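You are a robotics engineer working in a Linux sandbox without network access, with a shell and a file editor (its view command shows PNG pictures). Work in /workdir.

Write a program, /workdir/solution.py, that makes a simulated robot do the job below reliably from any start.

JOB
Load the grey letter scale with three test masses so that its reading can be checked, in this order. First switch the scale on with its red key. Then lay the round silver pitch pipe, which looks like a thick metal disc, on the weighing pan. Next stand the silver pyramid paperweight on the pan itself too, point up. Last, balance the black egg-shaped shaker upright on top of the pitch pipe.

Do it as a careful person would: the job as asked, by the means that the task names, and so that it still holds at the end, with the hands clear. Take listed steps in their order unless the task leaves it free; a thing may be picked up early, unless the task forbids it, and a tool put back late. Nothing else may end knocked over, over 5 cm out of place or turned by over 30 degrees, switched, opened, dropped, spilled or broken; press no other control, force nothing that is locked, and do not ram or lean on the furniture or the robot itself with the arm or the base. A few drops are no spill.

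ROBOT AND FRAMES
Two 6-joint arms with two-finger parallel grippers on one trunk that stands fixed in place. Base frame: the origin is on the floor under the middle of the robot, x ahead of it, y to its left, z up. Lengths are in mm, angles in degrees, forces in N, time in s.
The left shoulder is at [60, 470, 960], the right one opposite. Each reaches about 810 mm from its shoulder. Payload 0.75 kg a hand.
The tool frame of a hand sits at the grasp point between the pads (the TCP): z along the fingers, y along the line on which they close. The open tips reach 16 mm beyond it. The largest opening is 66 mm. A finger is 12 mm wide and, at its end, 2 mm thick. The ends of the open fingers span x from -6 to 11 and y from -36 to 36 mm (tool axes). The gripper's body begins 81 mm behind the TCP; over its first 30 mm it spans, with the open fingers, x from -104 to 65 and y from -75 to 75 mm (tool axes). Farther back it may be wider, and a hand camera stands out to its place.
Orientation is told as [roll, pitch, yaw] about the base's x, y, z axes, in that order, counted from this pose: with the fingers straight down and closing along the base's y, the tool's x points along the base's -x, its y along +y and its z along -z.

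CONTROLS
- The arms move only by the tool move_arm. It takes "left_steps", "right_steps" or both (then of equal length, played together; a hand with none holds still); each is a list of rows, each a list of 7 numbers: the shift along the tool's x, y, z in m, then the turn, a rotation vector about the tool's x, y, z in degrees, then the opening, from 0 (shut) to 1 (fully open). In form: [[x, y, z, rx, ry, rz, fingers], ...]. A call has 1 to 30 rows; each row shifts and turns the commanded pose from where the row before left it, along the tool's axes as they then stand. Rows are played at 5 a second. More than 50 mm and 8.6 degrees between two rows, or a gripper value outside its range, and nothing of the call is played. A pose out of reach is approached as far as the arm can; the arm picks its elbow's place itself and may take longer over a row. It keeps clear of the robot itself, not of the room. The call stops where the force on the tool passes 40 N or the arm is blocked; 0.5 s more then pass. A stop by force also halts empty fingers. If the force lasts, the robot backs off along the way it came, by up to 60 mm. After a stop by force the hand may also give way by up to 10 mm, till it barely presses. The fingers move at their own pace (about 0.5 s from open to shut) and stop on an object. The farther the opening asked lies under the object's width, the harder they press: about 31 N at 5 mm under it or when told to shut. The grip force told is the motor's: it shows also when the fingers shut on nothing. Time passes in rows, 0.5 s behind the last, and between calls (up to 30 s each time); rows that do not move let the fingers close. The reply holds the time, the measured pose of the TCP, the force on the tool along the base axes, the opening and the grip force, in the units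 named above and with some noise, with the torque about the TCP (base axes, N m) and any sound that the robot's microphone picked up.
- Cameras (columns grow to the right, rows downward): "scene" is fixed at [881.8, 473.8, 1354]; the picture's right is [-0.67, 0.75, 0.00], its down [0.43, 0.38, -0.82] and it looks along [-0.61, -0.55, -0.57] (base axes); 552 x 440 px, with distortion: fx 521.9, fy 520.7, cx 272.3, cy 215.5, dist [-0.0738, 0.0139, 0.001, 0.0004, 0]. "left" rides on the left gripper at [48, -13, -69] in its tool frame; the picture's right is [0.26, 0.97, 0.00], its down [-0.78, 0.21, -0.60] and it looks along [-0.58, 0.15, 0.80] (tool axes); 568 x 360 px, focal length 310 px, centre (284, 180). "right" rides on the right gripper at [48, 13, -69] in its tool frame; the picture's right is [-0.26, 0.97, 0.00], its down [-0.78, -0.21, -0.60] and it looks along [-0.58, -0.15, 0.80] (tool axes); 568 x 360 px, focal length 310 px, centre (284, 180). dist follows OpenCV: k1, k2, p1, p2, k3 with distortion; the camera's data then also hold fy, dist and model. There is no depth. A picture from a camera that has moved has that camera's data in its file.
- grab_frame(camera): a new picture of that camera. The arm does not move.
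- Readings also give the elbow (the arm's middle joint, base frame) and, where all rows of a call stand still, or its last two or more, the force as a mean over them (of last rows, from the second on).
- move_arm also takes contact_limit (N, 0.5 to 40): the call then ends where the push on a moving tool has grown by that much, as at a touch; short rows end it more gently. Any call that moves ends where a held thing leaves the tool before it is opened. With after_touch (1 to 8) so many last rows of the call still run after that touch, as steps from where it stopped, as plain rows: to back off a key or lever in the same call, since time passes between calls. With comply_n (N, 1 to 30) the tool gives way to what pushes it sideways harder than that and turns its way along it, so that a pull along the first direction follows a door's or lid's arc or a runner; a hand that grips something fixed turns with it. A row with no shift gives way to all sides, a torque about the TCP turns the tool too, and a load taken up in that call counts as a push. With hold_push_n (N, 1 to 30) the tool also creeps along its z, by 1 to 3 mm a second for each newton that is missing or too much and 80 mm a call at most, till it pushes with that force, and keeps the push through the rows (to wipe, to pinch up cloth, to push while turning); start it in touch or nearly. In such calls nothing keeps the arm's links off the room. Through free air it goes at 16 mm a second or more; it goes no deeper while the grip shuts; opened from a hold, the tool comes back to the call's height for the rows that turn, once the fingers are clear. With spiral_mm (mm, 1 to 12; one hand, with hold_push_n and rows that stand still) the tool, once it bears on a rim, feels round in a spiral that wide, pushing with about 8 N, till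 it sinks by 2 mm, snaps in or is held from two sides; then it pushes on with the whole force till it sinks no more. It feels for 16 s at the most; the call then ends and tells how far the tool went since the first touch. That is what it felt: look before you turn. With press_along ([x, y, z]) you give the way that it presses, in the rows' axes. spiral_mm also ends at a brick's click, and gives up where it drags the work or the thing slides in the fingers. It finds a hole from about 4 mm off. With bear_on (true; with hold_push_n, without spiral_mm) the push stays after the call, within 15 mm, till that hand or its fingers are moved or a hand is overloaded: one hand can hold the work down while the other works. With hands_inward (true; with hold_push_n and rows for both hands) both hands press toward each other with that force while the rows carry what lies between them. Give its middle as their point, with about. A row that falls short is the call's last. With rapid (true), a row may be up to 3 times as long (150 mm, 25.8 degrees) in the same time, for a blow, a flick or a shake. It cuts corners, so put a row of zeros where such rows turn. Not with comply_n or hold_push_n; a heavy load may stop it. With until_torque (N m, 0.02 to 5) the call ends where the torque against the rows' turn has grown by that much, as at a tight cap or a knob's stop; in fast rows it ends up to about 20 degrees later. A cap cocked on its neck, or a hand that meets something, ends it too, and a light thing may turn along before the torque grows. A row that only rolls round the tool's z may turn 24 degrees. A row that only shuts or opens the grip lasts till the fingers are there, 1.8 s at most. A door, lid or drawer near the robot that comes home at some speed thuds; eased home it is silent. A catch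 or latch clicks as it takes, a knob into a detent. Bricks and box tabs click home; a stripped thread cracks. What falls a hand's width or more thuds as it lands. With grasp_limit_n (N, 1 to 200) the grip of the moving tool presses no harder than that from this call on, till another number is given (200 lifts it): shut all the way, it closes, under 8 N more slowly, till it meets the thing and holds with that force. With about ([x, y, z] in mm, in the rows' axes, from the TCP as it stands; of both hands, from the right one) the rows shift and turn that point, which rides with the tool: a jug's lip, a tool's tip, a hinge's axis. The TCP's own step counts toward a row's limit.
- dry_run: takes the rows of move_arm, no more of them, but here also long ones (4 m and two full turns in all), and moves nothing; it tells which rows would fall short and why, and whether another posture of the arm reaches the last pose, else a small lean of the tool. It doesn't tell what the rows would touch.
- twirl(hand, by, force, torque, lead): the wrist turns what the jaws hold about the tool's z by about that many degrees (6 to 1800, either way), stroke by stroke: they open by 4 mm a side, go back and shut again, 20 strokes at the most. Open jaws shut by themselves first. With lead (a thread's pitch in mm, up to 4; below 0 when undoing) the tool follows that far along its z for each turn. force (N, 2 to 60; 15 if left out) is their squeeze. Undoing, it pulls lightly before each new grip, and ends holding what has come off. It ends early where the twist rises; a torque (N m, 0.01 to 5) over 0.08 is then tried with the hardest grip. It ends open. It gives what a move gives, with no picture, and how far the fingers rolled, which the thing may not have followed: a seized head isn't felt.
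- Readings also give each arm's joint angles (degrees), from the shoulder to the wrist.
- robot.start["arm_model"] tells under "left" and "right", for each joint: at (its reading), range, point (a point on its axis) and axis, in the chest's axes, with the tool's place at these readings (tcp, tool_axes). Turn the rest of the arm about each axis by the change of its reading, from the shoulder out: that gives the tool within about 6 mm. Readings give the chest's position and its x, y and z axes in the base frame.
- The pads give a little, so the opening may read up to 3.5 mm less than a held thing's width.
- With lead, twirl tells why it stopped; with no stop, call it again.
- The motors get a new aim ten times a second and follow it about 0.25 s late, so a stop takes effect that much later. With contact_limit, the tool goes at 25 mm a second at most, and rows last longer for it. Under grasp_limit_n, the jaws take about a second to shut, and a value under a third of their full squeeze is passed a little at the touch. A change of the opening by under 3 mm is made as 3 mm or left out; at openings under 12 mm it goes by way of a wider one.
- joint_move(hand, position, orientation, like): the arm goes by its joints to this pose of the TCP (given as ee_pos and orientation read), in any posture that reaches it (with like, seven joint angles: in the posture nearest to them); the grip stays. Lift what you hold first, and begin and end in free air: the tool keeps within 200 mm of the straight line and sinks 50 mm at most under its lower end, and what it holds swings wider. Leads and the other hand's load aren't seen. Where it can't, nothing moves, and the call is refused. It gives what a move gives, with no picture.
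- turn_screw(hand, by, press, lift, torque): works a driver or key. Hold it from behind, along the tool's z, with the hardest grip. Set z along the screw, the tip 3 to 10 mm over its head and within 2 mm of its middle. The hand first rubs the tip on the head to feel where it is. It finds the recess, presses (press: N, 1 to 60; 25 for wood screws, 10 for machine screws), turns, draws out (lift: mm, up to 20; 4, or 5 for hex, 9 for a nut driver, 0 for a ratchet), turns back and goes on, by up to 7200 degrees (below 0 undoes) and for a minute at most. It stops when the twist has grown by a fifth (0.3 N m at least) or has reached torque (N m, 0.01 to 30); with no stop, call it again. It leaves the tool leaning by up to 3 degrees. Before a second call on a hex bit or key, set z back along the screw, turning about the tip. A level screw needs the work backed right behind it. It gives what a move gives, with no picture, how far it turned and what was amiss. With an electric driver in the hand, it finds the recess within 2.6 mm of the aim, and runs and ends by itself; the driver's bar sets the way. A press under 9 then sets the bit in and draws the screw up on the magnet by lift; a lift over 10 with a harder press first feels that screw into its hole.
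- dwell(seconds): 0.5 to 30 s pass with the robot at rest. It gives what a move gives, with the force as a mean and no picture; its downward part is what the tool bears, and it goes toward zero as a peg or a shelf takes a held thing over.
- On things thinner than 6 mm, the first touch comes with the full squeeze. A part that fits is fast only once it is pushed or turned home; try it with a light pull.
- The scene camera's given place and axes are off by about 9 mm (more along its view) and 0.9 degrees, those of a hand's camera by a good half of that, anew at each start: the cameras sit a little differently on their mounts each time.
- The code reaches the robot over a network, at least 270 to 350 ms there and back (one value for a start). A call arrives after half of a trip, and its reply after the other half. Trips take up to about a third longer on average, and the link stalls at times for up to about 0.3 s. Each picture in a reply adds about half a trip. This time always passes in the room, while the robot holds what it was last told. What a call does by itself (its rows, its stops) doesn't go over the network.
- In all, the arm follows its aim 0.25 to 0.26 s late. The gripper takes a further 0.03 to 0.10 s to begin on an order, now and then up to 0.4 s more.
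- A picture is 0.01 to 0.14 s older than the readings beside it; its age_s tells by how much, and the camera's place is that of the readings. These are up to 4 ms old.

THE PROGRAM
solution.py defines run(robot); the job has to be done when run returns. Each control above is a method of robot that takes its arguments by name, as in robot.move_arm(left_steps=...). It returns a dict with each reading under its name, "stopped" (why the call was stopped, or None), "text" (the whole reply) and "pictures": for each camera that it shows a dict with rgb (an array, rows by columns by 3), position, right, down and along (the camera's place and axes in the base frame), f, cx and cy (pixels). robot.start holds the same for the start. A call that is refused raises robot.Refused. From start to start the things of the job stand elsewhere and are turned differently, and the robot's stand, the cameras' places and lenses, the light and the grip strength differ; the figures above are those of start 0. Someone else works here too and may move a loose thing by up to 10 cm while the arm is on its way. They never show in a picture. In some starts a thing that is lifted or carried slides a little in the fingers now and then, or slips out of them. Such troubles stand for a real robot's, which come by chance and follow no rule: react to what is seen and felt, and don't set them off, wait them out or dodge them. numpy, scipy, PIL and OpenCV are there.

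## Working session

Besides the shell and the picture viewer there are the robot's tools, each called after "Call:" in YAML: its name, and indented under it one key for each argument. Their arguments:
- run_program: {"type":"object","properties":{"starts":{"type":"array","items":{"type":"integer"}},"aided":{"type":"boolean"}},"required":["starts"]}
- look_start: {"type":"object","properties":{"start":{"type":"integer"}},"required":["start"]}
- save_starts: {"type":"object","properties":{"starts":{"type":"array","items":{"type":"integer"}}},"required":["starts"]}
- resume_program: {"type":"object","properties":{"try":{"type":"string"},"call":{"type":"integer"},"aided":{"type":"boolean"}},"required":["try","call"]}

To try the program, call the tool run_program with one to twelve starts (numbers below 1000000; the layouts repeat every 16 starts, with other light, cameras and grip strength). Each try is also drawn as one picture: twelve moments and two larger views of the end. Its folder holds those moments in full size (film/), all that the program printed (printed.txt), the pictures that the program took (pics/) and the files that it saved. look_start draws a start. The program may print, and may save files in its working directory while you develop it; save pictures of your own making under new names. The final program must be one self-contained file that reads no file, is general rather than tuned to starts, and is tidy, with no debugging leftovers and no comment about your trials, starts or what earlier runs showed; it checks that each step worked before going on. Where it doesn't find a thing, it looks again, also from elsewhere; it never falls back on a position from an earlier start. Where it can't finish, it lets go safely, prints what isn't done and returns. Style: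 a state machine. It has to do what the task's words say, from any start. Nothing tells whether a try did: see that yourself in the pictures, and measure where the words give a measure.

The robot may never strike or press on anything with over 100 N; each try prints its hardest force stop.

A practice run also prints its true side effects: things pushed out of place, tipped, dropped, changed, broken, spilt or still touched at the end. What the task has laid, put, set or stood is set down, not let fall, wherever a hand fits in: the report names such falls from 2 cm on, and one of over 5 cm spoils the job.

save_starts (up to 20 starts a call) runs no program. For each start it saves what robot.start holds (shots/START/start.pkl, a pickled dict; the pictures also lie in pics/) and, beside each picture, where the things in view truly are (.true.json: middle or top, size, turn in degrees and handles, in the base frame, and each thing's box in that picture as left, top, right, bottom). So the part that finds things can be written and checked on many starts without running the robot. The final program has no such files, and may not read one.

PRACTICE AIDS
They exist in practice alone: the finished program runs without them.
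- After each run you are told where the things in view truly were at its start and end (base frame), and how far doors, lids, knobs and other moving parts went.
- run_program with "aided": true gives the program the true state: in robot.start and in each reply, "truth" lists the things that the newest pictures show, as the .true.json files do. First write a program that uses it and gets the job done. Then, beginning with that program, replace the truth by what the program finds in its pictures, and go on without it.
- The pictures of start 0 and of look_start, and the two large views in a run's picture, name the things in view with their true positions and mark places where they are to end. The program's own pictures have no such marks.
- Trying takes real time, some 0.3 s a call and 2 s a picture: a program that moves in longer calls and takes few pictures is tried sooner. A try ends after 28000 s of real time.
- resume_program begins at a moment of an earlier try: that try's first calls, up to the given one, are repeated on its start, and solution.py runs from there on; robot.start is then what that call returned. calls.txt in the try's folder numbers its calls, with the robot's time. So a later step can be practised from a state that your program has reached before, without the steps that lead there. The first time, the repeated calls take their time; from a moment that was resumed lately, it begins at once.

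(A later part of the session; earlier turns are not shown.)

```bash
cd /workdir && cat src/c_view.py
```

```text
# ---------------------------------------------------------------------------- pictures

Found = namedtuple("Found", "score pose")
EdgeMarks = namedtuple("EdgeMarks", "pixels normals weights")
NOTHING = Found(0.0, np.eye(4))
STANDING = leeway(5, 5, 0.6, 0, 0, 10)


def better(*finds):
    return max(finds, key=lambda found: found.score)


def camera_pose(picture):
    axes = np.array([picture["right"], picture["down"], picture["along"]]).T
    return frame(Rotation.from_matrix(axes).as_matrix(), picture["position"])


def warmth(log_colour):
    """Log of red over blue: about 0.9 on wood and under 0.4 on anything grey."""
    return log_colour[..., 0] - log_colour[..., 2]


class View:
    """A picture with the pose of its camera; finds shapes in it by their edges."""

    def __init__(self, picture, pose):
        self.pose = pose
        self.focal = np.array([picture["f"], picture.get("fy", picture["f"])])
        self.centre = np.array([picture["cx"], picture["cy"]]) - 0.5
        self.distortion = np.array(picture.get("dist", np.zeros(5)), float)
        self.image = cv2.GaussianBlur(np.asarray(picture["rgb"], np.float32), (0, 0), 0.8)
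        self.free = np.zeros(self.image.shape[:2], np.float32)
        self.free[3:-3, 3:-3] = 1
        self._softened = {}

    @property
    def eye(self):
        return self.pose[:3, 3]

    def project(self, points, pose=None):
        own = apply(inverse(self.pose if pose is None else pose), points)
        flat = own[..., :2] / np.maximum(own[..., 2:], 1)
        if self.distortion.any():
            k1, k2, p1, p2, k3 = self.distortion
            x, y = flat[..., :1], flat[..., 1:]
            r = np.minimum(x * x + y * y, 1.5)
            flat = flat * (1 + r * (k1 + r * (k2 + r * k3))) + np.concatenate(
                [2 * p1 * x * y + p2 * (r + 2 * x * x), p1 * (r + 2 * y * y) + 2 * p2 * x * y], -1)
        return flat * self.focal + self.centre

    def point_at(self, pixel, z):
        flat = ((pixel - self.centre) / self.focal).reshape(1, 1, 2)
        flat = cv2.undistortPoints(flat, np.eye(3), self.distortion).ravel()
        ray = self.pose[:3, :3] @ np.r_[flat, 1]
        return self.eye + ray * (z - self.eye[2]) / ray[2]

    def pixels_per_mm(self, point):
        return self.focal[0] / max((point - self.eye) @ self.pose[:3, 2], 70)

    @staticmethod
    def sample(image, pixels):
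        flat = np.clip(pixels.reshape(-1, 2), -10, 10000).astype(np.float32)
        table = np.pad(flat, ((0, -len(flat) % 256), (0, 0))).reshape(-1, 256, 2)
        values = cv2.remap(image, table, None, cv2.INTER_LINEAR, borderMode=cv2.BORDER_REPLICATE)
        values = values.reshape((-1,) + image.shape[2:])[:len(flat)]
        return values.reshape(pixels.shape[:-1] + image.shape[2:])

    def hide(self, pixels, margin=4):
        hull = cv2.convexHull(np.clip(pixels, -1e4, 1e4).round().astype(np.int32))
        cv2.fillConvexPoly(self.free, hull, 0)
        cv2.polylines(self.free, [hull], True, 0, 2 * margin + 1)

    def hide_fingers(self, mount, gap):
        for side in (-1, 1):
            corners = self.project(finger_corners(gap, side), mount)
            corners[[0, 4]] += 6 * (corners[[0, 4]] - corners[[1, 3]])
            self.hide(corners)

    def hide_arm(self, arm):
        hand = apply(arm.pose, np.r_[grid((-104, 65), (-75, 75), (-81, -150)),
                                     grid((0,), (-38, 38), (16,))])
        self.hide(self.project(hand))
        joints = [arm.shoulder, arm.elbow, apply(arm.pose, arm.wrist), hand.mean(0)]
        for link in zip(joints, joints[1:]):
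            self.hide(self.project(np.array(link)), round(45 * self.pixels_per_mm(link[1])))

    def wood_around(self, points):
        """The share of the surroundings of each point that has the colour of wood."""
        around = self.project(points[:, None] + ring(50, 0, 8))
        return ramp(warmth(self.sample(self.softened(8.0), around)), 0.45, 0.65).mean(-1)

    def share_in_sight(self, points):
        return self.sample(self.free, self.project(points)).mean(-1)

    def inward(self, edges):
        along = unit(self.project(edges.points + 0.2 * edges.tangents) - self.project(edges.points))
        return np.stack([along[:, 1], -along[:, 0]], -1)

    def softened(self, probe):
        if probe not in self._softened:
            self._softened[probe] = np.log(cv2.GaussianBlur(self.image, (0, 0), 0.4 * probe) + 8)
        return self._softened[probe]

    def match(self, edges, shifts, slack):
        """How well, from 0 to 1, the edges show within slack (mm) of each shifted place."""
        probe = float(np.clip(round(slack * self.pixels_per_mm(edges.points.mean(0))), 1.5, 8))
        pixels, step = self.project(edges.points + shifts[:, None]), probe * self.inward(edges)
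        inner, outer = (self.sample(self.softened(probe), pixels + s) for s in (step, -step))
        change = inner - outer
        lighter = change.mean(-1)
        differs = ramp(length(change), 0.07, 0.4)
        greyer = ramp(-warmth(change), 0.05, 0.25)
        metal = np.maximum(greyer, differs * ramp(warmth(outer), 0.65, 0.45))
        evidence = np.choose(edges.inside, [
            differs, ramp(lighter, 0.05, 0.35),
            ramp(-lighter, 0.05, 0.4) * ramp(inner.mean(-1), np.log(110), np.log(75)),
            ramp(change[..., 0] - change[..., 1], 0.05, 0.35),
            metal * ramp(warmth(inner), 0.75, 0.55)])
        free = self.sample(self.free, pixels)
        return (evidence * free).sum(-1) / np.maximum(free.sum(-1), 0.6 * len(edges.points))

    def marks(self, edges, reach):
        """Where the picture has each edge, within reach (pixels) of where it is expected."""
        pixels, normals = self.project(edges.points), self.inward(edges)
        offsets = np.arange(-round(2 * reach) - 3, round(2 * reach) + 4) / 2
        profile = self.sample(self.image, pixels[:, None] + offsets[:, None] * normals[:, None])
        slope = profile[:, 2:] - profile[:, :-2]
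        on_grey = warmth(np.log(profile[:, 0] + 8)) < 0.5
        unsigned = (edges.inside == ANY) | ((edges.inside == METAL) & on_grey)
        rise = np.where(unsigned[:, None], length(slope),
                        np.einsum("ijk,ik->ij", slope, INWARD_COLOUR[edges.inside]))
        before, here, after, offsets = rise[:, :-2], rise[:, 1:-1], rise[:, 2:], offsets[2:-2]
        peaks = np.maximum(here, 0) * (here >= before) * (here >= after)
        best = np.arange(len(pixels)), np.argmax(peaks * np.exp(-0.5 * (offsets / reach) ** 2), 1)
        bend = np.minimum(before[best] - 2 * here[best] + after[best], -1e-6)
        offset = offsets[best[1]] + np.clip((before[best] - after[best]) / (4 * bend), -0.5, 0.5)
        found = pixels + offset[:, None] * normals
        free = self.sample(self.free, pixels) * self.sample(self.free, found)
        return EdgeMarks(found, normals, ramp(peaks[best], 2, 9) * free)

    def misfit(self, points, marks, pose=None):
        """The weighted distances of points from their marks, in units of a mark's precision."""
        away = ((self.project(points, pose) - marks.pixels) * marks.normals).sum(-1)
        return away * marks.weights / 0.5

    def refine(self, shape, pose, ways, slack=2.5):
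        """Fit a shape's pose to the picture, by changes of the given ways."""
        amounts = np.zeros(len(ways))
        for share in (1, 0.6, 0.35):
            now = nudged(pose, amounts @ ways)
            edges = shape.edges(now, self.eye)
            marks = self.marks(edges, max(share * slack * self.pixels_per_mm(now[:3, 3]), 1.5))
            own = apply(inverse(now), edges.points)
            amounts = robust_fit(lambda x: self.misfit(apply(nudged(pose, x @ ways), own), marks),
                                 amounts, np.ones(len(ways)), tolerance=4 * share, rounds=2)
        pose = nudged(pose, amounts @ ways)
        return Found(self.judge(shape, pose), pose)

    def judge(self, shape, pose):
        """From 0 to 1: whether the shape's edges are there, and exactly in their place."""
        edges = shape.edges(pose, self.eye)
        room = 0.7 + 0.5 * self.pixels_per_mm(pose[:3, 3])
        marks, pixels = self.marks(edges, 2.5 * room), self.project(edges.points)
        exact = marks.weights * ramp(length(marks.pixels - pixels), 1.5 * room, 0.7 * room)
        in_sight = max(self.share_in_sight(edges.points), 0.6)
        return float(np.sqrt(self.match(edges, np.zeros((1, 3)), 1.5)[0] * exact.mean() / in_sight))

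    def best_of(self, shape, poses, shifts, slack):
        scores = np.array([self.match(shape.edges(pose, self.eye), shifts, slack)
                           for pose in poses])
        i, j = np.unravel_index(scores.argmax(), scores.shape)
        return Found(scores[i, j], shifted(poses[i], shifts[j]))

    def find_mass(self, shape, around, radius, plausible):
        """The best match on the level of a point and near it, weighted by how plausible it is."""
        tile = 40.0
        steps = np.arange(-tile / 2, tile / 2, 2.0)
        shifts = grid(steps, steps, [0])
        count = np.ceil(radius / tile - 0.5)
        places, scores = [np.zeros((0, 3))], [np.zeros(0)]
        for middle in around + tile * grid(*[np.arange(-count, count + 1)] * 2, [0]):
            weights = plausible(middle + shifts) * (length(middle + shifts - around) <= radius)
            if weights.any() and self.share_in_sight(middle + 2 * shifts[::7]) > 0:
                edges = shape.edges(standing(middle), self.eye)
                rim = Edges(*(field[edges.inside != ANY] for field in edges))
                places.append(middle + shifts)
                scores.append(weights * self.match(rim, shifts, 2.2))
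        places, scores = np.concatenate(places), np.concatenate(scores)
        best = NOTHING
        for _ in range(8):
            if not len(scores) or scores.max() < max(0.2, best.score - 0.25):
                break
            place = places[scores.argmax()]
            scores[length(places - place) < 7] = 0
            guess = self.best_of(shape, [standing(place, yaw) for yaw in shape.yaws],
                                 grid(*[np.arange(-3, 3.1, 1.5)] * 2, [0]), 1.8).pose
            score, pose = self.refine(shape, guess, STANDING)
            best = better(best, Found(score * plausible(place[None])[0], pose))
        return best

    def find_scale(self, heights):
        """Try every red spot as the scale's key, at every height and turn."""
        colour = np.log(self.image + 8)
        red = ((colour[..., 0] - colour[..., 1] > 0.5) & (colour[..., 1] - colour[..., 2] < 0.4)
               & (self.image[..., 0] > 60))
        red = cv2.morphologyEx(red.astype(np.uint8), cv2.MORPH_CLOSE, np.ones((5, 5)))
        _, _, stats, middles = cv2.connectedComponentsWithStats(red)
        best = NOTHING
        for area, pixel in zip(stats[1:, cv2.CC_STAT_AREA], middles[1:]):
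            keys = np.array([self.point_at(pixel, z + SCALE.key[2]) for z in heights])
            key = keys.mean(0)
            if area < 12 or not 60 < area / self.pixels_per_mm(key) ** 2 < 1100:
                continue
            poses = [standing(key, yaw) @ frame(origin=-SCALE.key) for yaw in range(0, 360, 3)]
            best = better(best, self.best_of(SCALE, poses, keys - key, 5))
        return best

    def locate_scale(self, heights, ways, guess=None):
        """The scale where it is expected if it shows there, or else wherever it does."""
        def fitted(pose):
            return self.refine(SCALE, self.refine(SCALE, pose, ways, 9).pose, ways, 4)

        found = NOTHING if guess is None else fitted(guess)
        if found.score < 0.85:
            other = self.find_scale(heights)
            found = better(found, fitted(other.pose)) if other.score else found
        return found

    def display_contrast(self, scale):
        """How much darker the darkest marks on the display are than it, or None if hidden."""
        low, high = SCALE.display[0] + (20, 4, 0), SCALE.display[2] - (20, 4, 0)
        xs, ys = np.arange(low[0], high[0], 0.5), np.arange(low[1], high[1], 0.5)
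        points = apply(scale, grid(xs, ys, [low[2]]))
        if self.share_in_sight(points) < 0.99:
            return None
        grey = np.log(self.sample(self.image, self.project(points)).mean(-1) + 8)
        marks = cv2.morphologyEx(grey.reshape(len(xs), len(ys)), cv2.MORPH_BLACKHAT,
                                 np.ones((13, 13)))
        return float(np.percentile(marks, 98))


def calibrate_mount(pictures, mount, gap):
    """The hand camera's true pose in the tool frame, from where it sees the open fingers."""
    views = [View(picture, mount) for picture in pictures]
    mean = View({**pictures[0], "rgb": np.mean([view.image for view in views], 0)}, mount)
    edges = finger_edges(gap)
    shifts = grid(*[np.arange(-21, 21.1, 1.5)] * 3)
    change = np.r_[-shifts[mean.match(edges, shifts, 1.2).argmax()], 0, 0, 0]
    for reach in (6, 4, 2.5, 2):
        for view in views:
            view.pose = nudged(mount, change)
        marks = [view.marks(edges, reach) for view in views]
        change = robust_fit(
            lambda x: np.concatenate([mean.misfit(edges.points, m, nudged(mount, x))
                                      for m in marks]),
            change, (5, 5, 5, 0.25, 0.25, 0.25), tolerance=reach / 2)
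    return nudged(mount, change)
```

```bash
cd /workdir && cat src/d_arm.py src/e_plan.py
```

```text
# ---------------------------------------------------------------------------- the arm

class Trouble(Exception):
    """A step did not work."""


def hand_axes(yaw, tilt):
    """Fingers that close level and lean by tilt from straight down toward the heading yaw."""
    return turn((0, 0, yaw)) @ turn((0, -tilt, 0)) @ FINGERS_DOWN


class Arm:
    """One arm, moved by true poses: it allows for its joints' offsets, sag and friction."""
    JOINTS = [0, 1, 3, 4, 5, 6]
    SHOULDER, ELBOW, WRIST = 1, 2, 4
    # How far a joint's command has to lead it: always, and on top of that the way it moves.
    SAG = np.array([0, -1.15, -0.25, 0, -0.05, 0])
    FRICTION = np.array([0.2, 0.95, 0.45, 0.18, 0.35, 0.3])
    OFFSET_SPREAD = (0.8, 0.6, 0.8, 3, 2, 3, 1.5, 1.5, 1.5)

    def __init__(self, robot, side):
        self.robot, self.side = robot, side
        model = robot.start["arm_model"][side]
        chest = frame(np.array(robot.start["chest axes"]).T, robot.start["chest position"])
        self.home = np.array(model["at"])[self.JOINTS]
        self.pivots = apply(chest, np.array(model["point"])[self.JOINTS])
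        self.axes = unit(np.array(model["axis"])[self.JOINTS] @ chest[:3, :3].T)
        tool_axes = Rotation.from_matrix(chest[:3, :3] @ np.array(model["tool_axes"]).T)
        self.home_pose = frame(tool_axes.as_matrix(), apply(chest, model["tcp"]))
        self.shoulder, elbow, wrist = self.pivots[[self.SHOULDER, self.ELBOW, self.WRIST]]
        self.span = length(elbow - self.shoulder) + length(wrist - elbow)
        self.wrist = apply(inverse(self.home_pose), wrist)
        self.offsets = np.zeros(9)  # of the six joints and of the tool
        self.sag, self.friction = self.SAG.copy(), self.FRICTION.copy()
        self.drift = np.zeros(6)  # the way each joint moved last, from -1 to 1
        self.command, self.anchored = None, False
        self.opening = 1.0
        self.read(robot.start)
        self.told_mount = inverse(self.read_pose) @ camera_pose(robot.start["pictures"][side])
        self.mount = self.told_mount

    def chain(self, joints):
        """The tool's pose at these joint angles, and its Jacobian per degree."""
        link, axes, pivots = np.eye(4), [], []
        for axis, pivot, angle in zip(self.axes, self.pivots, joints - self.home):
            axes.append(link[:3, :3] @ axis)
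            pivots.append(apply(link, pivot))
            rotation = turn(axis * angle)
            link = link @ frame(rotation, pivot - rotation @ pivot)
        pose = link @ self.home_pose
        return pose, np.c_[np.radians(np.cross(axes, pose[:3, 3] - pivots)), axes].T

    def solve(self, pose, joints):
        for _ in range(40):
            now, jacobian = self.chain(joints)
            miss = np.r_[pose[:3, 3] - now[:3, 3], turn_vector(pose[:3, :3] @ now[:3, :3].T)]
            if length(miss) < 1e-3:
                return joints
            step = np.linalg.solve(jacobian.T @ jacobian + 1e-4 * np.eye(6), jacobian.T @ miss)
            joints = joints + step * min(1, 10 / np.abs(step).max())
        raise Trouble("a pose is out of reach")

    def true_pose(self, joints, offsets):
        return self.chain(joints + offsets[:6])[0] @ frame(origin=offsets[6:9])

    def joints_for(self, pose, near):
        bare = pose @ frame(origin=-self.offsets[6:])
        return self.solve(bare, near + self.offsets[:6]) - self.offsets[:6]

    @property
    def pose(self):
        return self.true_pose(self.joints, self.offsets)

    @property
    def tips(self):
        return apply(self.pose, TIPS)

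    @property
    def yaw(self):
        return heading(self.pose[:3, 1]) - 90

    def spare_reach(self, pose):
        return self.span - length(apply(pose, self.wrist) - self.shoulder)

    def within_reach(self, pose, spare=38):
        """The pose, leaning outward about its finger tips as far as the reach demands."""
        tips = apply(pose, TIPS)
        outward = turn(np.cross(unit((tips - self.shoulder) * FLAT), UP))
        while self.spare_reach(pose) < spare and lean(pose) > 115:
            pose = frame(outward, tips - outward @ tips) @ pose
        return pose

    def read(self, reply):
        angles = Rotation.from_euler("xyz", reply[f"{self.side}_orientation"], degrees=True)
        self.read_pose = frame(angles.as_matrix() @ FINGERS_DOWN, reply[f"{self.side}_ee_pos"])
        self.joints = np.array(reply[f"{self.side}_joint angles"])[self.JOINTS]
        if self.spare_reach(self.read_pose) > 3:  # the pose is told more finely than the joints
            self.joints = self.solve(self.read_pose, self.joints)
        self.gap = reply[f"{self.side}_finger_gap"]
        self.push = reply.get(f"{self.side}_mean force", reply[f"{self.side}_force"])[2]
        self.elbow = np.array(reply[f"{self.side}_elbow"])
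        self.clicked = "click" in str(reply.get("heard"))

    def anchor(self):
        """Command a known pose, for rows only count from the pose that was last commanded."""
        pose = shifted(self.read_pose, 15 * UP)
        angles = Rotation.from_matrix(pose[:3, :3] @ FINGERS_DOWN).as_euler("xyz", degrees=True)
        try:
            self.read(self.robot.joint_move(hand=self.side, position=pose[:3, 3].tolist(),
                                            orientation=angles.tolist()))
            self.command = pose
        except self.robot.Refused:
            self.command = self.chain(self.joints + self.sag)[0]
        self.drift, self.anchored = np.zeros(6), True

    def play(self, commands, rest=2):
        """Send commanded poses as rows, then stand still for some rows."""
        rows = []
        for command in commands:
            step = inverse(self.command) @ command
            spin = turn_vector(step[:3, :3])
            count = int(max(length(step[:3, 3]) / 48, length(spin) / 8)) + 1
            rows += [[*(turn(-spin * i / count) @ step[:3, 3] / count / 1000).tolist(),
                      *(spin / count).tolist(), self.opening] for i in range(count)]
            self.command = command
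        rows += [[0.0] * 6 + [self.opening]] * rest
        for first in range(0, len(rows), 30):
            reply = self.robot.move_arm(**{f"{self.side}_steps": rows[first:first + 30]})
            self.read(reply)
            if reply["stopped"]:
                self.command, self.anchored = self.read_pose, False
                note("STOP", reply["stopped"][:90])
                raise Trouble("the arm was stopped on its way")

    def move(self, *waypoints, speed=150):
        """Go through true poses on straight lines at a speed in mm/s."""
        commands, joints, last = [], self.joints, self.pose
        drift = self.drift
        for waypoint in waypoints:
            step = inverse(last) @ waypoint
            way = max(length(step[:3, 3]), 3 * length(turn_vector(step[:3, :3])))
            count = int(5 * way / speed) + 1
            for i in range(count):
                pose = self.within_reach(between(last, waypoint, (i + 1) / count), 8)
                before, joints = joints, self.joints_for(pose, joints)
                drift = np.clip(drift + 20 * (joints - before), -1, 1)
                commands.append(self.chain(joints + self.sag + self.friction * drift)[0])
            last = waypoint
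        self.drift = drift
        self.play(commands)

    def settle(self, *waypoints, speed=150, within=4.0):
        """Move through free air, and learn the shoulder's sag and friction from the miss."""
        goal = waypoints[-1]
        for _ in range(3):
            self.move(*waypoints, speed=speed)
            miss = self.pose[:3, 3] - goal[:3, 3]
            lag = np.degrees(miss[2] / length((goal[:3, 3] - self.shoulder) * FLAT))
            lag, way = np.clip(lag, -0.8, 0.8), self.drift[self.SHOULDER]
            if abs(way) == 1:
                self.sag[self.SHOULDER] = np.clip(self.sag[self.SHOULDER] + 0.55 * lag, -2.8, 0)
                self.friction[self.SHOULDER] = np.clip(
                    self.friction[self.SHOULDER] + 0.3 * lag * way, 0.2, 1.8)
            if length(miss) <= within:
                return
            waypoints, speed = (goal,), 60

    def sink(self, depth):
        """Command the hand lower and return how far it really went."""
        before = self.tips[2]
        self.play([shifted(self.command, -depth * UP * share) for share in (0.5, 1)])
        return before - self.tips[2]

    def lower(self, level, beyond):
        """Lower the tips in steps to a level and beyond; tells whether something bore the hand."""
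        held_back, free_push = 0.0, self.push
        while self.tips[2] > level - beyond:
            held_back = max(held_back + 2.1 - self.sink(2.5), 0)
            note("sunk %.1f/%.1f/%.0f" % (self.tips[2] - level, held_back, self.push))
            free_push = free_push if held_back else self.push
            doubt = ramp(self.tips[2] - level, 2, 8)  # above the level it may be mere friction
            if held_back > 3 + 12 * doubt or self.push - max(free_push, 0) > 6 + 12 * doubt:
                self.play([shifted(self.command, held_back * UP)], rest=0)
                return True
        return False

    def press(self, level):
        """Press down on a key whose top is at a level, till it clicks or goes no farther."""
        for _ in range(24):
            self.sink(2.0)
            note("key %.1f/%.0f" % (self.tips[2] - level, self.push))
            if self.clicked or self.push > 30 or self.tips[2] < level - 9:
                return

    def fit_offsets(self, sights, scale):
        """Find the offsets and the scale's pose that explain all sights of the scale."""
        def scale_at(x):
            return nudged(scale, np.r_[x[9:12], 0, 0, x[12]])

        def misfits(x):
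            points = apply(scale_at(x), SCALE.all_edges.points)
            return np.concatenate([
                view.misfit(points, marks, self.true_pose(joints, x) @ self.mount) / 3
                for view, joints, marks in sights])

        x = np.r_[self.offsets, np.zeros(4)]
        for tolerance in (100, 3, 0.7):
            x = robust_fit(misfits, x, (*self.OFFSET_SPREAD, 50, 50, 50, 10), tolerance)
        self.offsets = x[:9]
        return scale_at(x), np.abs(misfits(x)).mean()

    def grip(self, opening):
        self.opening = opening
        self.play([], rest=4)

    def picture(self):
        return self.robot.grab_frame(camera=self.side)["pictures"][self.side]

    def view(self, picture=None):
        view = View(picture or self.picture(), self.pose @ self.mount)
        view.hide_fingers(self.mount, self.gap)
        return view

    def looking_at(self, point, distance, lowest, least_tilt=0, roll=0):
        """A pose, not under a height, from which a point shows just ahead of the finger tips."""
        sight = unit(TIPS + (3, 0, 0) - self.mount[:3, 3])
        for tilt in range(least_tilt, 61):
            for farther in np.arange(distance, distance + 300, 10):
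                origin = point
                for _ in range(3):
                    axes = hand_axes(heading(origin - self.shoulder), tilt) @ turn((0, 0, roll))
                    origin = point - axes @ (self.mount[:3, 3] + farther * sight)
                if origin[2] >= lowest:
                    break
            pose = frame(axes, origin)
            outward = unit((point - self.shoulder) * FLAT)
            outreach = ((apply(pose, [self.wrist, TIPS]) - self.shoulder) @ outward).min()
            if origin[2] >= lowest and self.spare_reach(pose) > 38 and outreach > 170:
                return pose
        raise Trouble("the hand cannot look there")


# ---------------------------------------------------------------------------- what stands where

def distance_from(shape, pose, points):
    """About how far each point is from a shape."""
    own = apply(inverse(pose), points)
    if shape is SCALE:
        boxes = (((0, 0, -17), (85, 69, 17)), ((0, -94, -20), (85, 26, 13)))
        beyond = np.array([np.abs(own - middle) - half for middle, half in boxes])
        return (length(np.maximum(beyond, 0)) + np.minimum(beyond.max(-1), 0)).min(0)
    levels = np.linspace(0, shape.height, 10)
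    radii = np.interp(levels, shape.profile[:, 1], shape.profile[:, 0])
    aside = np.maximum(length(own[:, :2])[:, None] - radii, 0)
    return np.hypot(aside, own[:, 2:] - levels).min(1)


class World:
    """Where the scale and the masses were last seen, kept up to date from pictures."""
    SURE, LIKELY = 0.7, 0.55  # scores of a match

    def __init__(self):
        self.places = {}
        self.empty = {shape: [] for shape in MASSES}  # where a closer look did not show it

    @property
    def scale(self):
        return self.places[SCALE]

    @property
    def desk(self):
        return self.scale[2, 3] - SCALE.height

    def without(self, *shapes):
        return {shape: pose for shape, pose in self.places.items() if shape not in shapes}

    def safe_height(self):
        tops = [pose[2, 3] + shape.height for shape, pose in self.without(SCALE).items()]
        return max(tops + [self.desk + PAPERWEIGHT.height]) + 45

    def over_pan(self, points, margin):
        own = apply(inverse(self.scale), points)
        return (np.abs(own[..., :2]) <= SCALE.half_pan - margin).all(-1)

    def ground_under(self, point):
        return np.r_[point[:2], self.scale[2, 3] if self.over_pan(point, 0) else self.desk]

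    def in_place(self, shape):
        """Whether a mass stands upright where the job wants it."""
        if shape not in self.places or lean(self.places[shape]) > 10:
            return False
        foot = self.places[shape][:3, 3]
        if shape is SHAKER:
            return (self.in_place(PIPE)
                    and length(foot - apply(self.places[PIPE], PIPE.height * UP)) < 10)
        return abs(foot[2] - self.scale[2, 3]) < 8 and self.over_pan(foot, shape.radius)

    def search(self, shape, view, around, radius):
        """The best match for a mass near a point: on the desk, on the pan or on the pipe."""
        lookalike = self.places.get({PIPE: PAPERWEIGHT, PAPERWEIGHT: PIPE}.get(shape))

        def near(points, point, distance):
            return length((points - point) * FLAT) < distance

        def vacant(points):
            return 1 if lookalike is None else ~near(points, lookalike[:3, 3], 40)

        def on_desk(points):
            beside = distance_from(SCALE, self.scale, points + 5 * UP) > 15
            refuted = np.any([near(points, point, 20) for point in self.empty[shape]], 0)
            return (beside * vacant(points) * (1 - 0.2 * refuted)
                    * (0.8 + 0.2 * ramp(view.wood_around(points), 0.05, 0.25)))

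        def on_pan(points):  # metal shows faintly on the pan, but nothing else lies there
            return self.over_pan(points, 8) * vacant(points) * (1.0 if shape is SHAKER else 1.2)

        levels = [(self.desk, on_desk), (self.scale[2, 3], on_pan)]
        if shape is SHAKER and PIPE in self.places:
            top = apply(self.places[PIPE], PIPE.height * UP)
            levels.append((top[2], lambda points: 1.1 * near(points, top, 28)))
        return better(*(view.find_mass(shape, np.r_[around[:2], z], radius, plausible)
                        for z, plausible in levels))

    def look_for(self, shape, view):
        """Whether a picture shows a mass at its last place or near it; follows it if so."""
        last = self.places[shape]
        found = self.search(shape, view, last[:3, 3], 15)
        note("look", "S" if view.distortion.any() else "H", shape.name, found.score, (found.pose[:3, 3] - last[:3, 3]).round().astype(int))
        if found.score < self.SURE:
            other = self.search(shape, view, last[:3, 3], 140)
            note("else", other.score, other.pose[:3, 3] - last[:3, 3])
            if other.score >= max(self.SURE, found.score + 0.15):
                found = other
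        if found.score < self.LIKELY:
            return False
        if apart(found.pose, last) > 8 or view.pixels_per_mm(last[:3, 3]) > 1.3:
            self.places[shape] = found.pose
        return True

    def follow_scale(self, view):
        """Whether a picture shows that the scale was moved; follows it and its load if so."""
        found = view.locate_scale([self.scale[2, 3]], leeway(5, 5, 0, 0, 0, 3), self.scale)
        shift = found.pose @ inverse(self.scale)
        corners = apply(self.scale, SCALE.pan)
        if found.score < self.SURE or length(apply(shift, corners) - corners).max() < 6:
            return False
        note("SCALE MOVED", found.score, length(apply(shift, corners) - corners).max())
        for shape in [SCALE] + [mass for mass in MASSES if self.in_place(mass)]:
            self.places[shape] = shift @ self.places[shape]
        return True

    def observe(self, view, but=None):
        """Look for all that ought to be in a picture, and return the masses that it shows."""
        self.follow_scale(view)
        covered = PIPE if but is not SHAKER and self.in_place(SHAKER) else None
        return {shape for shape, pose in self.without(SCALE, but, covered).items()
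                if view.share_in_sight(shape.edges(pose, view.eye).points) > 0.7
                and self.look_for(shape, view)}


# ---------------------------------------------------------------------------- planning

Grasp = namedtuple("Grasp", "cost yaw tilt")
HOVER = 13.0  # how high a mass is carried over what it has to clear


def hand_balls(mount):
    """The open hand and its camera as balls (x, y, z, radius) in the tool frame."""
    finger = [(4, 35, 12, 5), (-2, 38, 0, 5), (9, 38, 0, 5), (-8, 43, -20, 9), (10, 43, -20, 9),
              (-15, 50, -45, 13), (12, 50, -45, 13), (-20, 57, -70, 16), (12, 57, -70, 16)]
    body = [(x, y, -97, 16) for x in (-25, 0, 25) for y in (12, 36, 60)]
    body += [(-88, 10, -97, 16), (-58, 10, -97, 16), (8, 15, -130, 22), (8, 10, -170, 22)]
    half = np.array(finger + body, float)
    return np.vstack([half, half * (1, -1, 1, 1), np.r_[mount[:3, 3], 18]])


def mass_balls(shape):
    levels = np.arange(4, shape.height, 14)
    radii = np.interp(levels, shape.profile[:, 1], shape.profile[:, 0])
    middles = np.vstack([ring(r - 4, z, 12) for r, z in zip(radii, levels)])
    return np.c_[middles, np.full(len(middles), 4)]


def crowding(room):
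    """The cost of passing something this closely."""
    return 0.1 * np.maximum(18 - room, 0) ** 2 + 4 * np.maximum(6 - room, 0) ** 2


def stretching(spare):
    """The cost of so little spare reach: in a straight arm, friction passes for a great force."""
    return 0.02 * np.maximum(45 - spare, 0) ** 2 + 0.5 * np.maximum(32 - spare, 0) ** 2


def crowding_of(balls, poses, obstacles):
    """The cost of having these balls at each of the poses."""
    points = np.vstack([apply(pose, balls[:, :3]) for pose in poses])
    rooms = [distance_from(shape, pose, points).reshape(len(poses), -1) - balls[:, 3]
             for shape, pose in obstacles.items()]
    return sum((crowding(room.min(1)) for room in rooms), np.zeros(len(poses)))


def grasp_pose(shape, place, yaw, tilt):
    """The hand round the widest part of a mass."""
    level, below = {PIPE: (7, 5), PAPERWEIGHT: (4.5, 4), SHAKER: (20.5, 11.5)}[shape]
    slant = np.radians(tilt)
    depth = (below - 5 * abs(np.sin(slant))) / np.cos(slant)
    axes = hand_axes(yaw, tilt)
    return frame(axes, apply(place, level * UP) - axes @ (TIPS - depth * UP))


def drawn_back(pose, rise):
    """The pose drawn back along its fingers till it is higher by rise."""
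    return shifted(pose, pose[:3, 2] * rise / pose[2, 2])


def standing_off(pose):
    """A pose clear of what is between the fingers at this one, with that in the camera's view."""
    return shifted(drawn_back(pose, 85), 25 * unit(pose[:3, 0] * FLAT))


class Planner:
    """Chooses grasps, places on the pan and ways, by reach and by room round the hand."""
    TILTS = range(0, 52, 3)

    def __init__(self, arm, world):
        self.arm, self.world = arm, world
        self.hand = hand_balls(arm.told_mount)

    def pose_cost(self, pose, rise, obstacles):
        spare = self.arm.spare_reach(shifted(pose, rise * UP))
        if spare < 11 or lean(pose) < 127:
            return np.inf
        poses = [drawn_back(pose, back) for back in (0, 25, 50, 80)]
        twist = wrap(heading(-pose[:3, 0]) - heading(pose[:3, 3] - self.arm.shoulder))
        return (stretching(spare) + 0.08 * abs(twist)
                + crowding_of(self.hand, poses, obstacles).max())

    def grasps(self, shape, place, rise, obstacles, step=15):
        """All grasps of a mass at a place that are within reach."""
        outward = heading(place[:3, 3] - self.arm.shoulder)
        grasps = [Grasp(self.pose_cost(grasp_pose(shape, place, yaw, tilt), rise, obstacles)
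                        + 0.5 * tilt, yaw, tilt)
                  for tilt in self.TILTS for yaw in outward + np.arange(-90, 91, step)]
        return [grasp for grasp in grasps if grasp.cost < np.inf]

    def obstacles(self, shape, foot):
        """What the hand has to keep clear of where a mass stands on a point."""
        return self.world.without(shape, SCALE if self.world.over_pan(foot, 0) else None)

    def transfers(self, shape, goal):
        """The grasps whose tilt serves both to pick a mass up and to set it on a goal."""
        place = self.world.places[shape]
        picks = self.grasps(shape, place, max(goal[2] - place[2, 3], 0) + HOVER,
                            self.obstacles(shape, place[:3, 3]), step=5)
        at_goal = self.grasps(shape, standing(goal), HOVER, self.obstacles(shape, goal))
        least = {grasp.tilt: grasp.cost for grasp in sorted(at_goal, reverse=True)}

        def off_flats(yaw):
            return abs(wrap(yaw - heading(place[:3, 0]) - 15, 30)) * (shape is PAPERWEIGHT)

        return [pick._replace(cost=pick.cost + least[pick.tilt] + off_flats(pick.yaw))
                for pick in picks if pick.tilt in least]

    def pan_spots(self, pipe_stays):
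        """Spots on the pan, in the scale's frame, for the pipe and the paperweight."""
        world = self.world
        spots = grid((-42, 42), (-22, 0, 22), [0])
        pipe_spots = spots
        if pipe_stays:
            pipe_spots = [apply(inverse(world.scale), world.places[PIPE][:3, 3]) * FLAT]
            spots = np.vstack([spots, grid((-50, 50), (-30, 0, 30), [0])])

        def cost(pair):
            pipe, weight = (standing(apply(world.scale, spot)) for spot in pair)
            total = (crowding(apart(pipe, weight) - 66)
                     + crowding(SCALE.half_pan - np.abs(pair[1][:2]) - 30).sum())
            for shape, goal, obstacles in ((PIPE, pipe, {}), (PAPERWEIGHT, weight, {PIPE: pipe}),
                                           (SHAKER, shifted(pipe, PIPE.height * UP),
                                            {PAPERWEIGHT: weight})):
                grasps = self.grasps(shape, goal, HOVER, obstacles)
                total += min(grasps).cost if grasps else np.inf
                total += 0.15 * apart(world.places.get(shape, goal), goal)
            return total

        best = min(((a, b) for a in pipe_spots for b in spots if a[0] * b[0] <= 0), key=cost)
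        return dict(zip((PIPE, PAPERWEIGHT), best))

    def set_down_pose(self, shape, held, goal):
        """The hand's pose that has the mass it holds as upright as can be on a goal."""
        own, obstacles = inverse(held), self.obstacles(shape, goal)
        level = standing((0, 0, 0), 90 - heading(own[:3, 1])) @ own
        yaw_now = self.arm.yaw
        options = []
        for slant in (0, 2, 4, 7, 10, 14, 18, -4, -10, -18):
            for yaw in yaw_now + np.arange(-180, 180, 10):
                if abs(wrap(yaw - heading(goal - self.arm.shoulder))) <= 105:
                    pose = standing(goal, yaw) @ frame(turn((0, -slant, 0))) @ level
                    options.append((self.pose_cost(pose, HOVER, obstacles) + 4 * abs(slant)
                                    + 0.03 * abs(wrap(yaw - yaw_now)), pose))
        cost, pose = min(options, key=lambda option: option[0])
        if cost == np.inf:
            raise Trouble(f"the place for the {shape.name} is out of reach")
        return pose

    def way(self, shape, held, end):
        """Short stages that carry a mass, low and round what stands about, to above an end pose."""
        world, start = self.world, self.arm.pose
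        balls = mass_balls(shape)
        balls[:, :3] = apply(held, balls[:, :3])
        first, last = (apply(pose, balls[:, :3]).min(0)[2] - 4 for pose in (start, end))
        if apart(start @ held, end @ held) < 12:
            return [shifted(end, HOVER * UP)]
        level = max(world.scale[2, 3] + HOVER, min(first + HOVER, world.scale[2, 3] + 30))
        start, high_end = shifted(start, (level - first) * UP), shifted(end, HOVER * UP)
        keys = apply(world.scale, SCALE.key + (14, 0, 0))
        known = [*apply(world.scale, rectangle(-85, 85, -120, 68, 0)),
                 *(pose[:3, 3] for pose in world.places.values())]
        desk = cv2.convexHull(np.float32(known)[:, :2].copy())

        def stages(corners, spacing):
            poses = [start]
            for a, b in zip(corners, corners[1:]):
                count = int(length(b[:3, 3] - a[:3, 3]) / spacing) + 1
                poses += [between(a, b, (i + 1) / count) for i in range(count)]
            return [shifted(pose, max(high_end[2, 3] - pose[2, 3], 0) * UP
                            * ramp(apart(pose, end), 125, 100)) for pose in poses]

        def cost(corners):
            poses = stages(corners, 12)
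            spare = min(self.arm.spare_reach(pose) for pose in poses)
            feet = np.array([apply(pose, held[:3, 3]) for pose in poses])
            inside = min(cv2.pointPolygonTest(desk, tuple(foot[:2]), True) for foot in feet)
            tight = crowding_of(np.vstack([self.hand, balls]), poses, world.without(SCALE, shape))
            return (0.15 * length(np.diff(feet, axis=0) * (1, 1, 3)).sum() + stretching(spare)
                    + 3 * tight.max() + 2 * tight.mean() + 0.02 * min(inside, 0) ** 2
                    + 0.4 * max(55 - length((feet - keys) * FLAT).min(), 0))

        low_end = shifted(end, (level - last) * UP)
        aside = np.cross(UP, unit((end[:3, 3] - start[:3, 3]) * FLAT))
        ways = [[start, low_end]]
        ways += [[start, shifted(between(start, low_end, share), aside * offset), low_end]
                 for share in (0.1, 0.3, 0.5, 0.7, 0.9) for offset in range(-120, 121, 15)]
        ways += [[start, shifted(start, rise * UP), shifted(low_end, rise * UP), low_end]
                 for rise in (25, 50, 85)]
        way = stages(min(ways, key=cost), 40)
        return way + [high_end] * bool(way[-1][2, 3] > high_end[2, 3] + 3)
```

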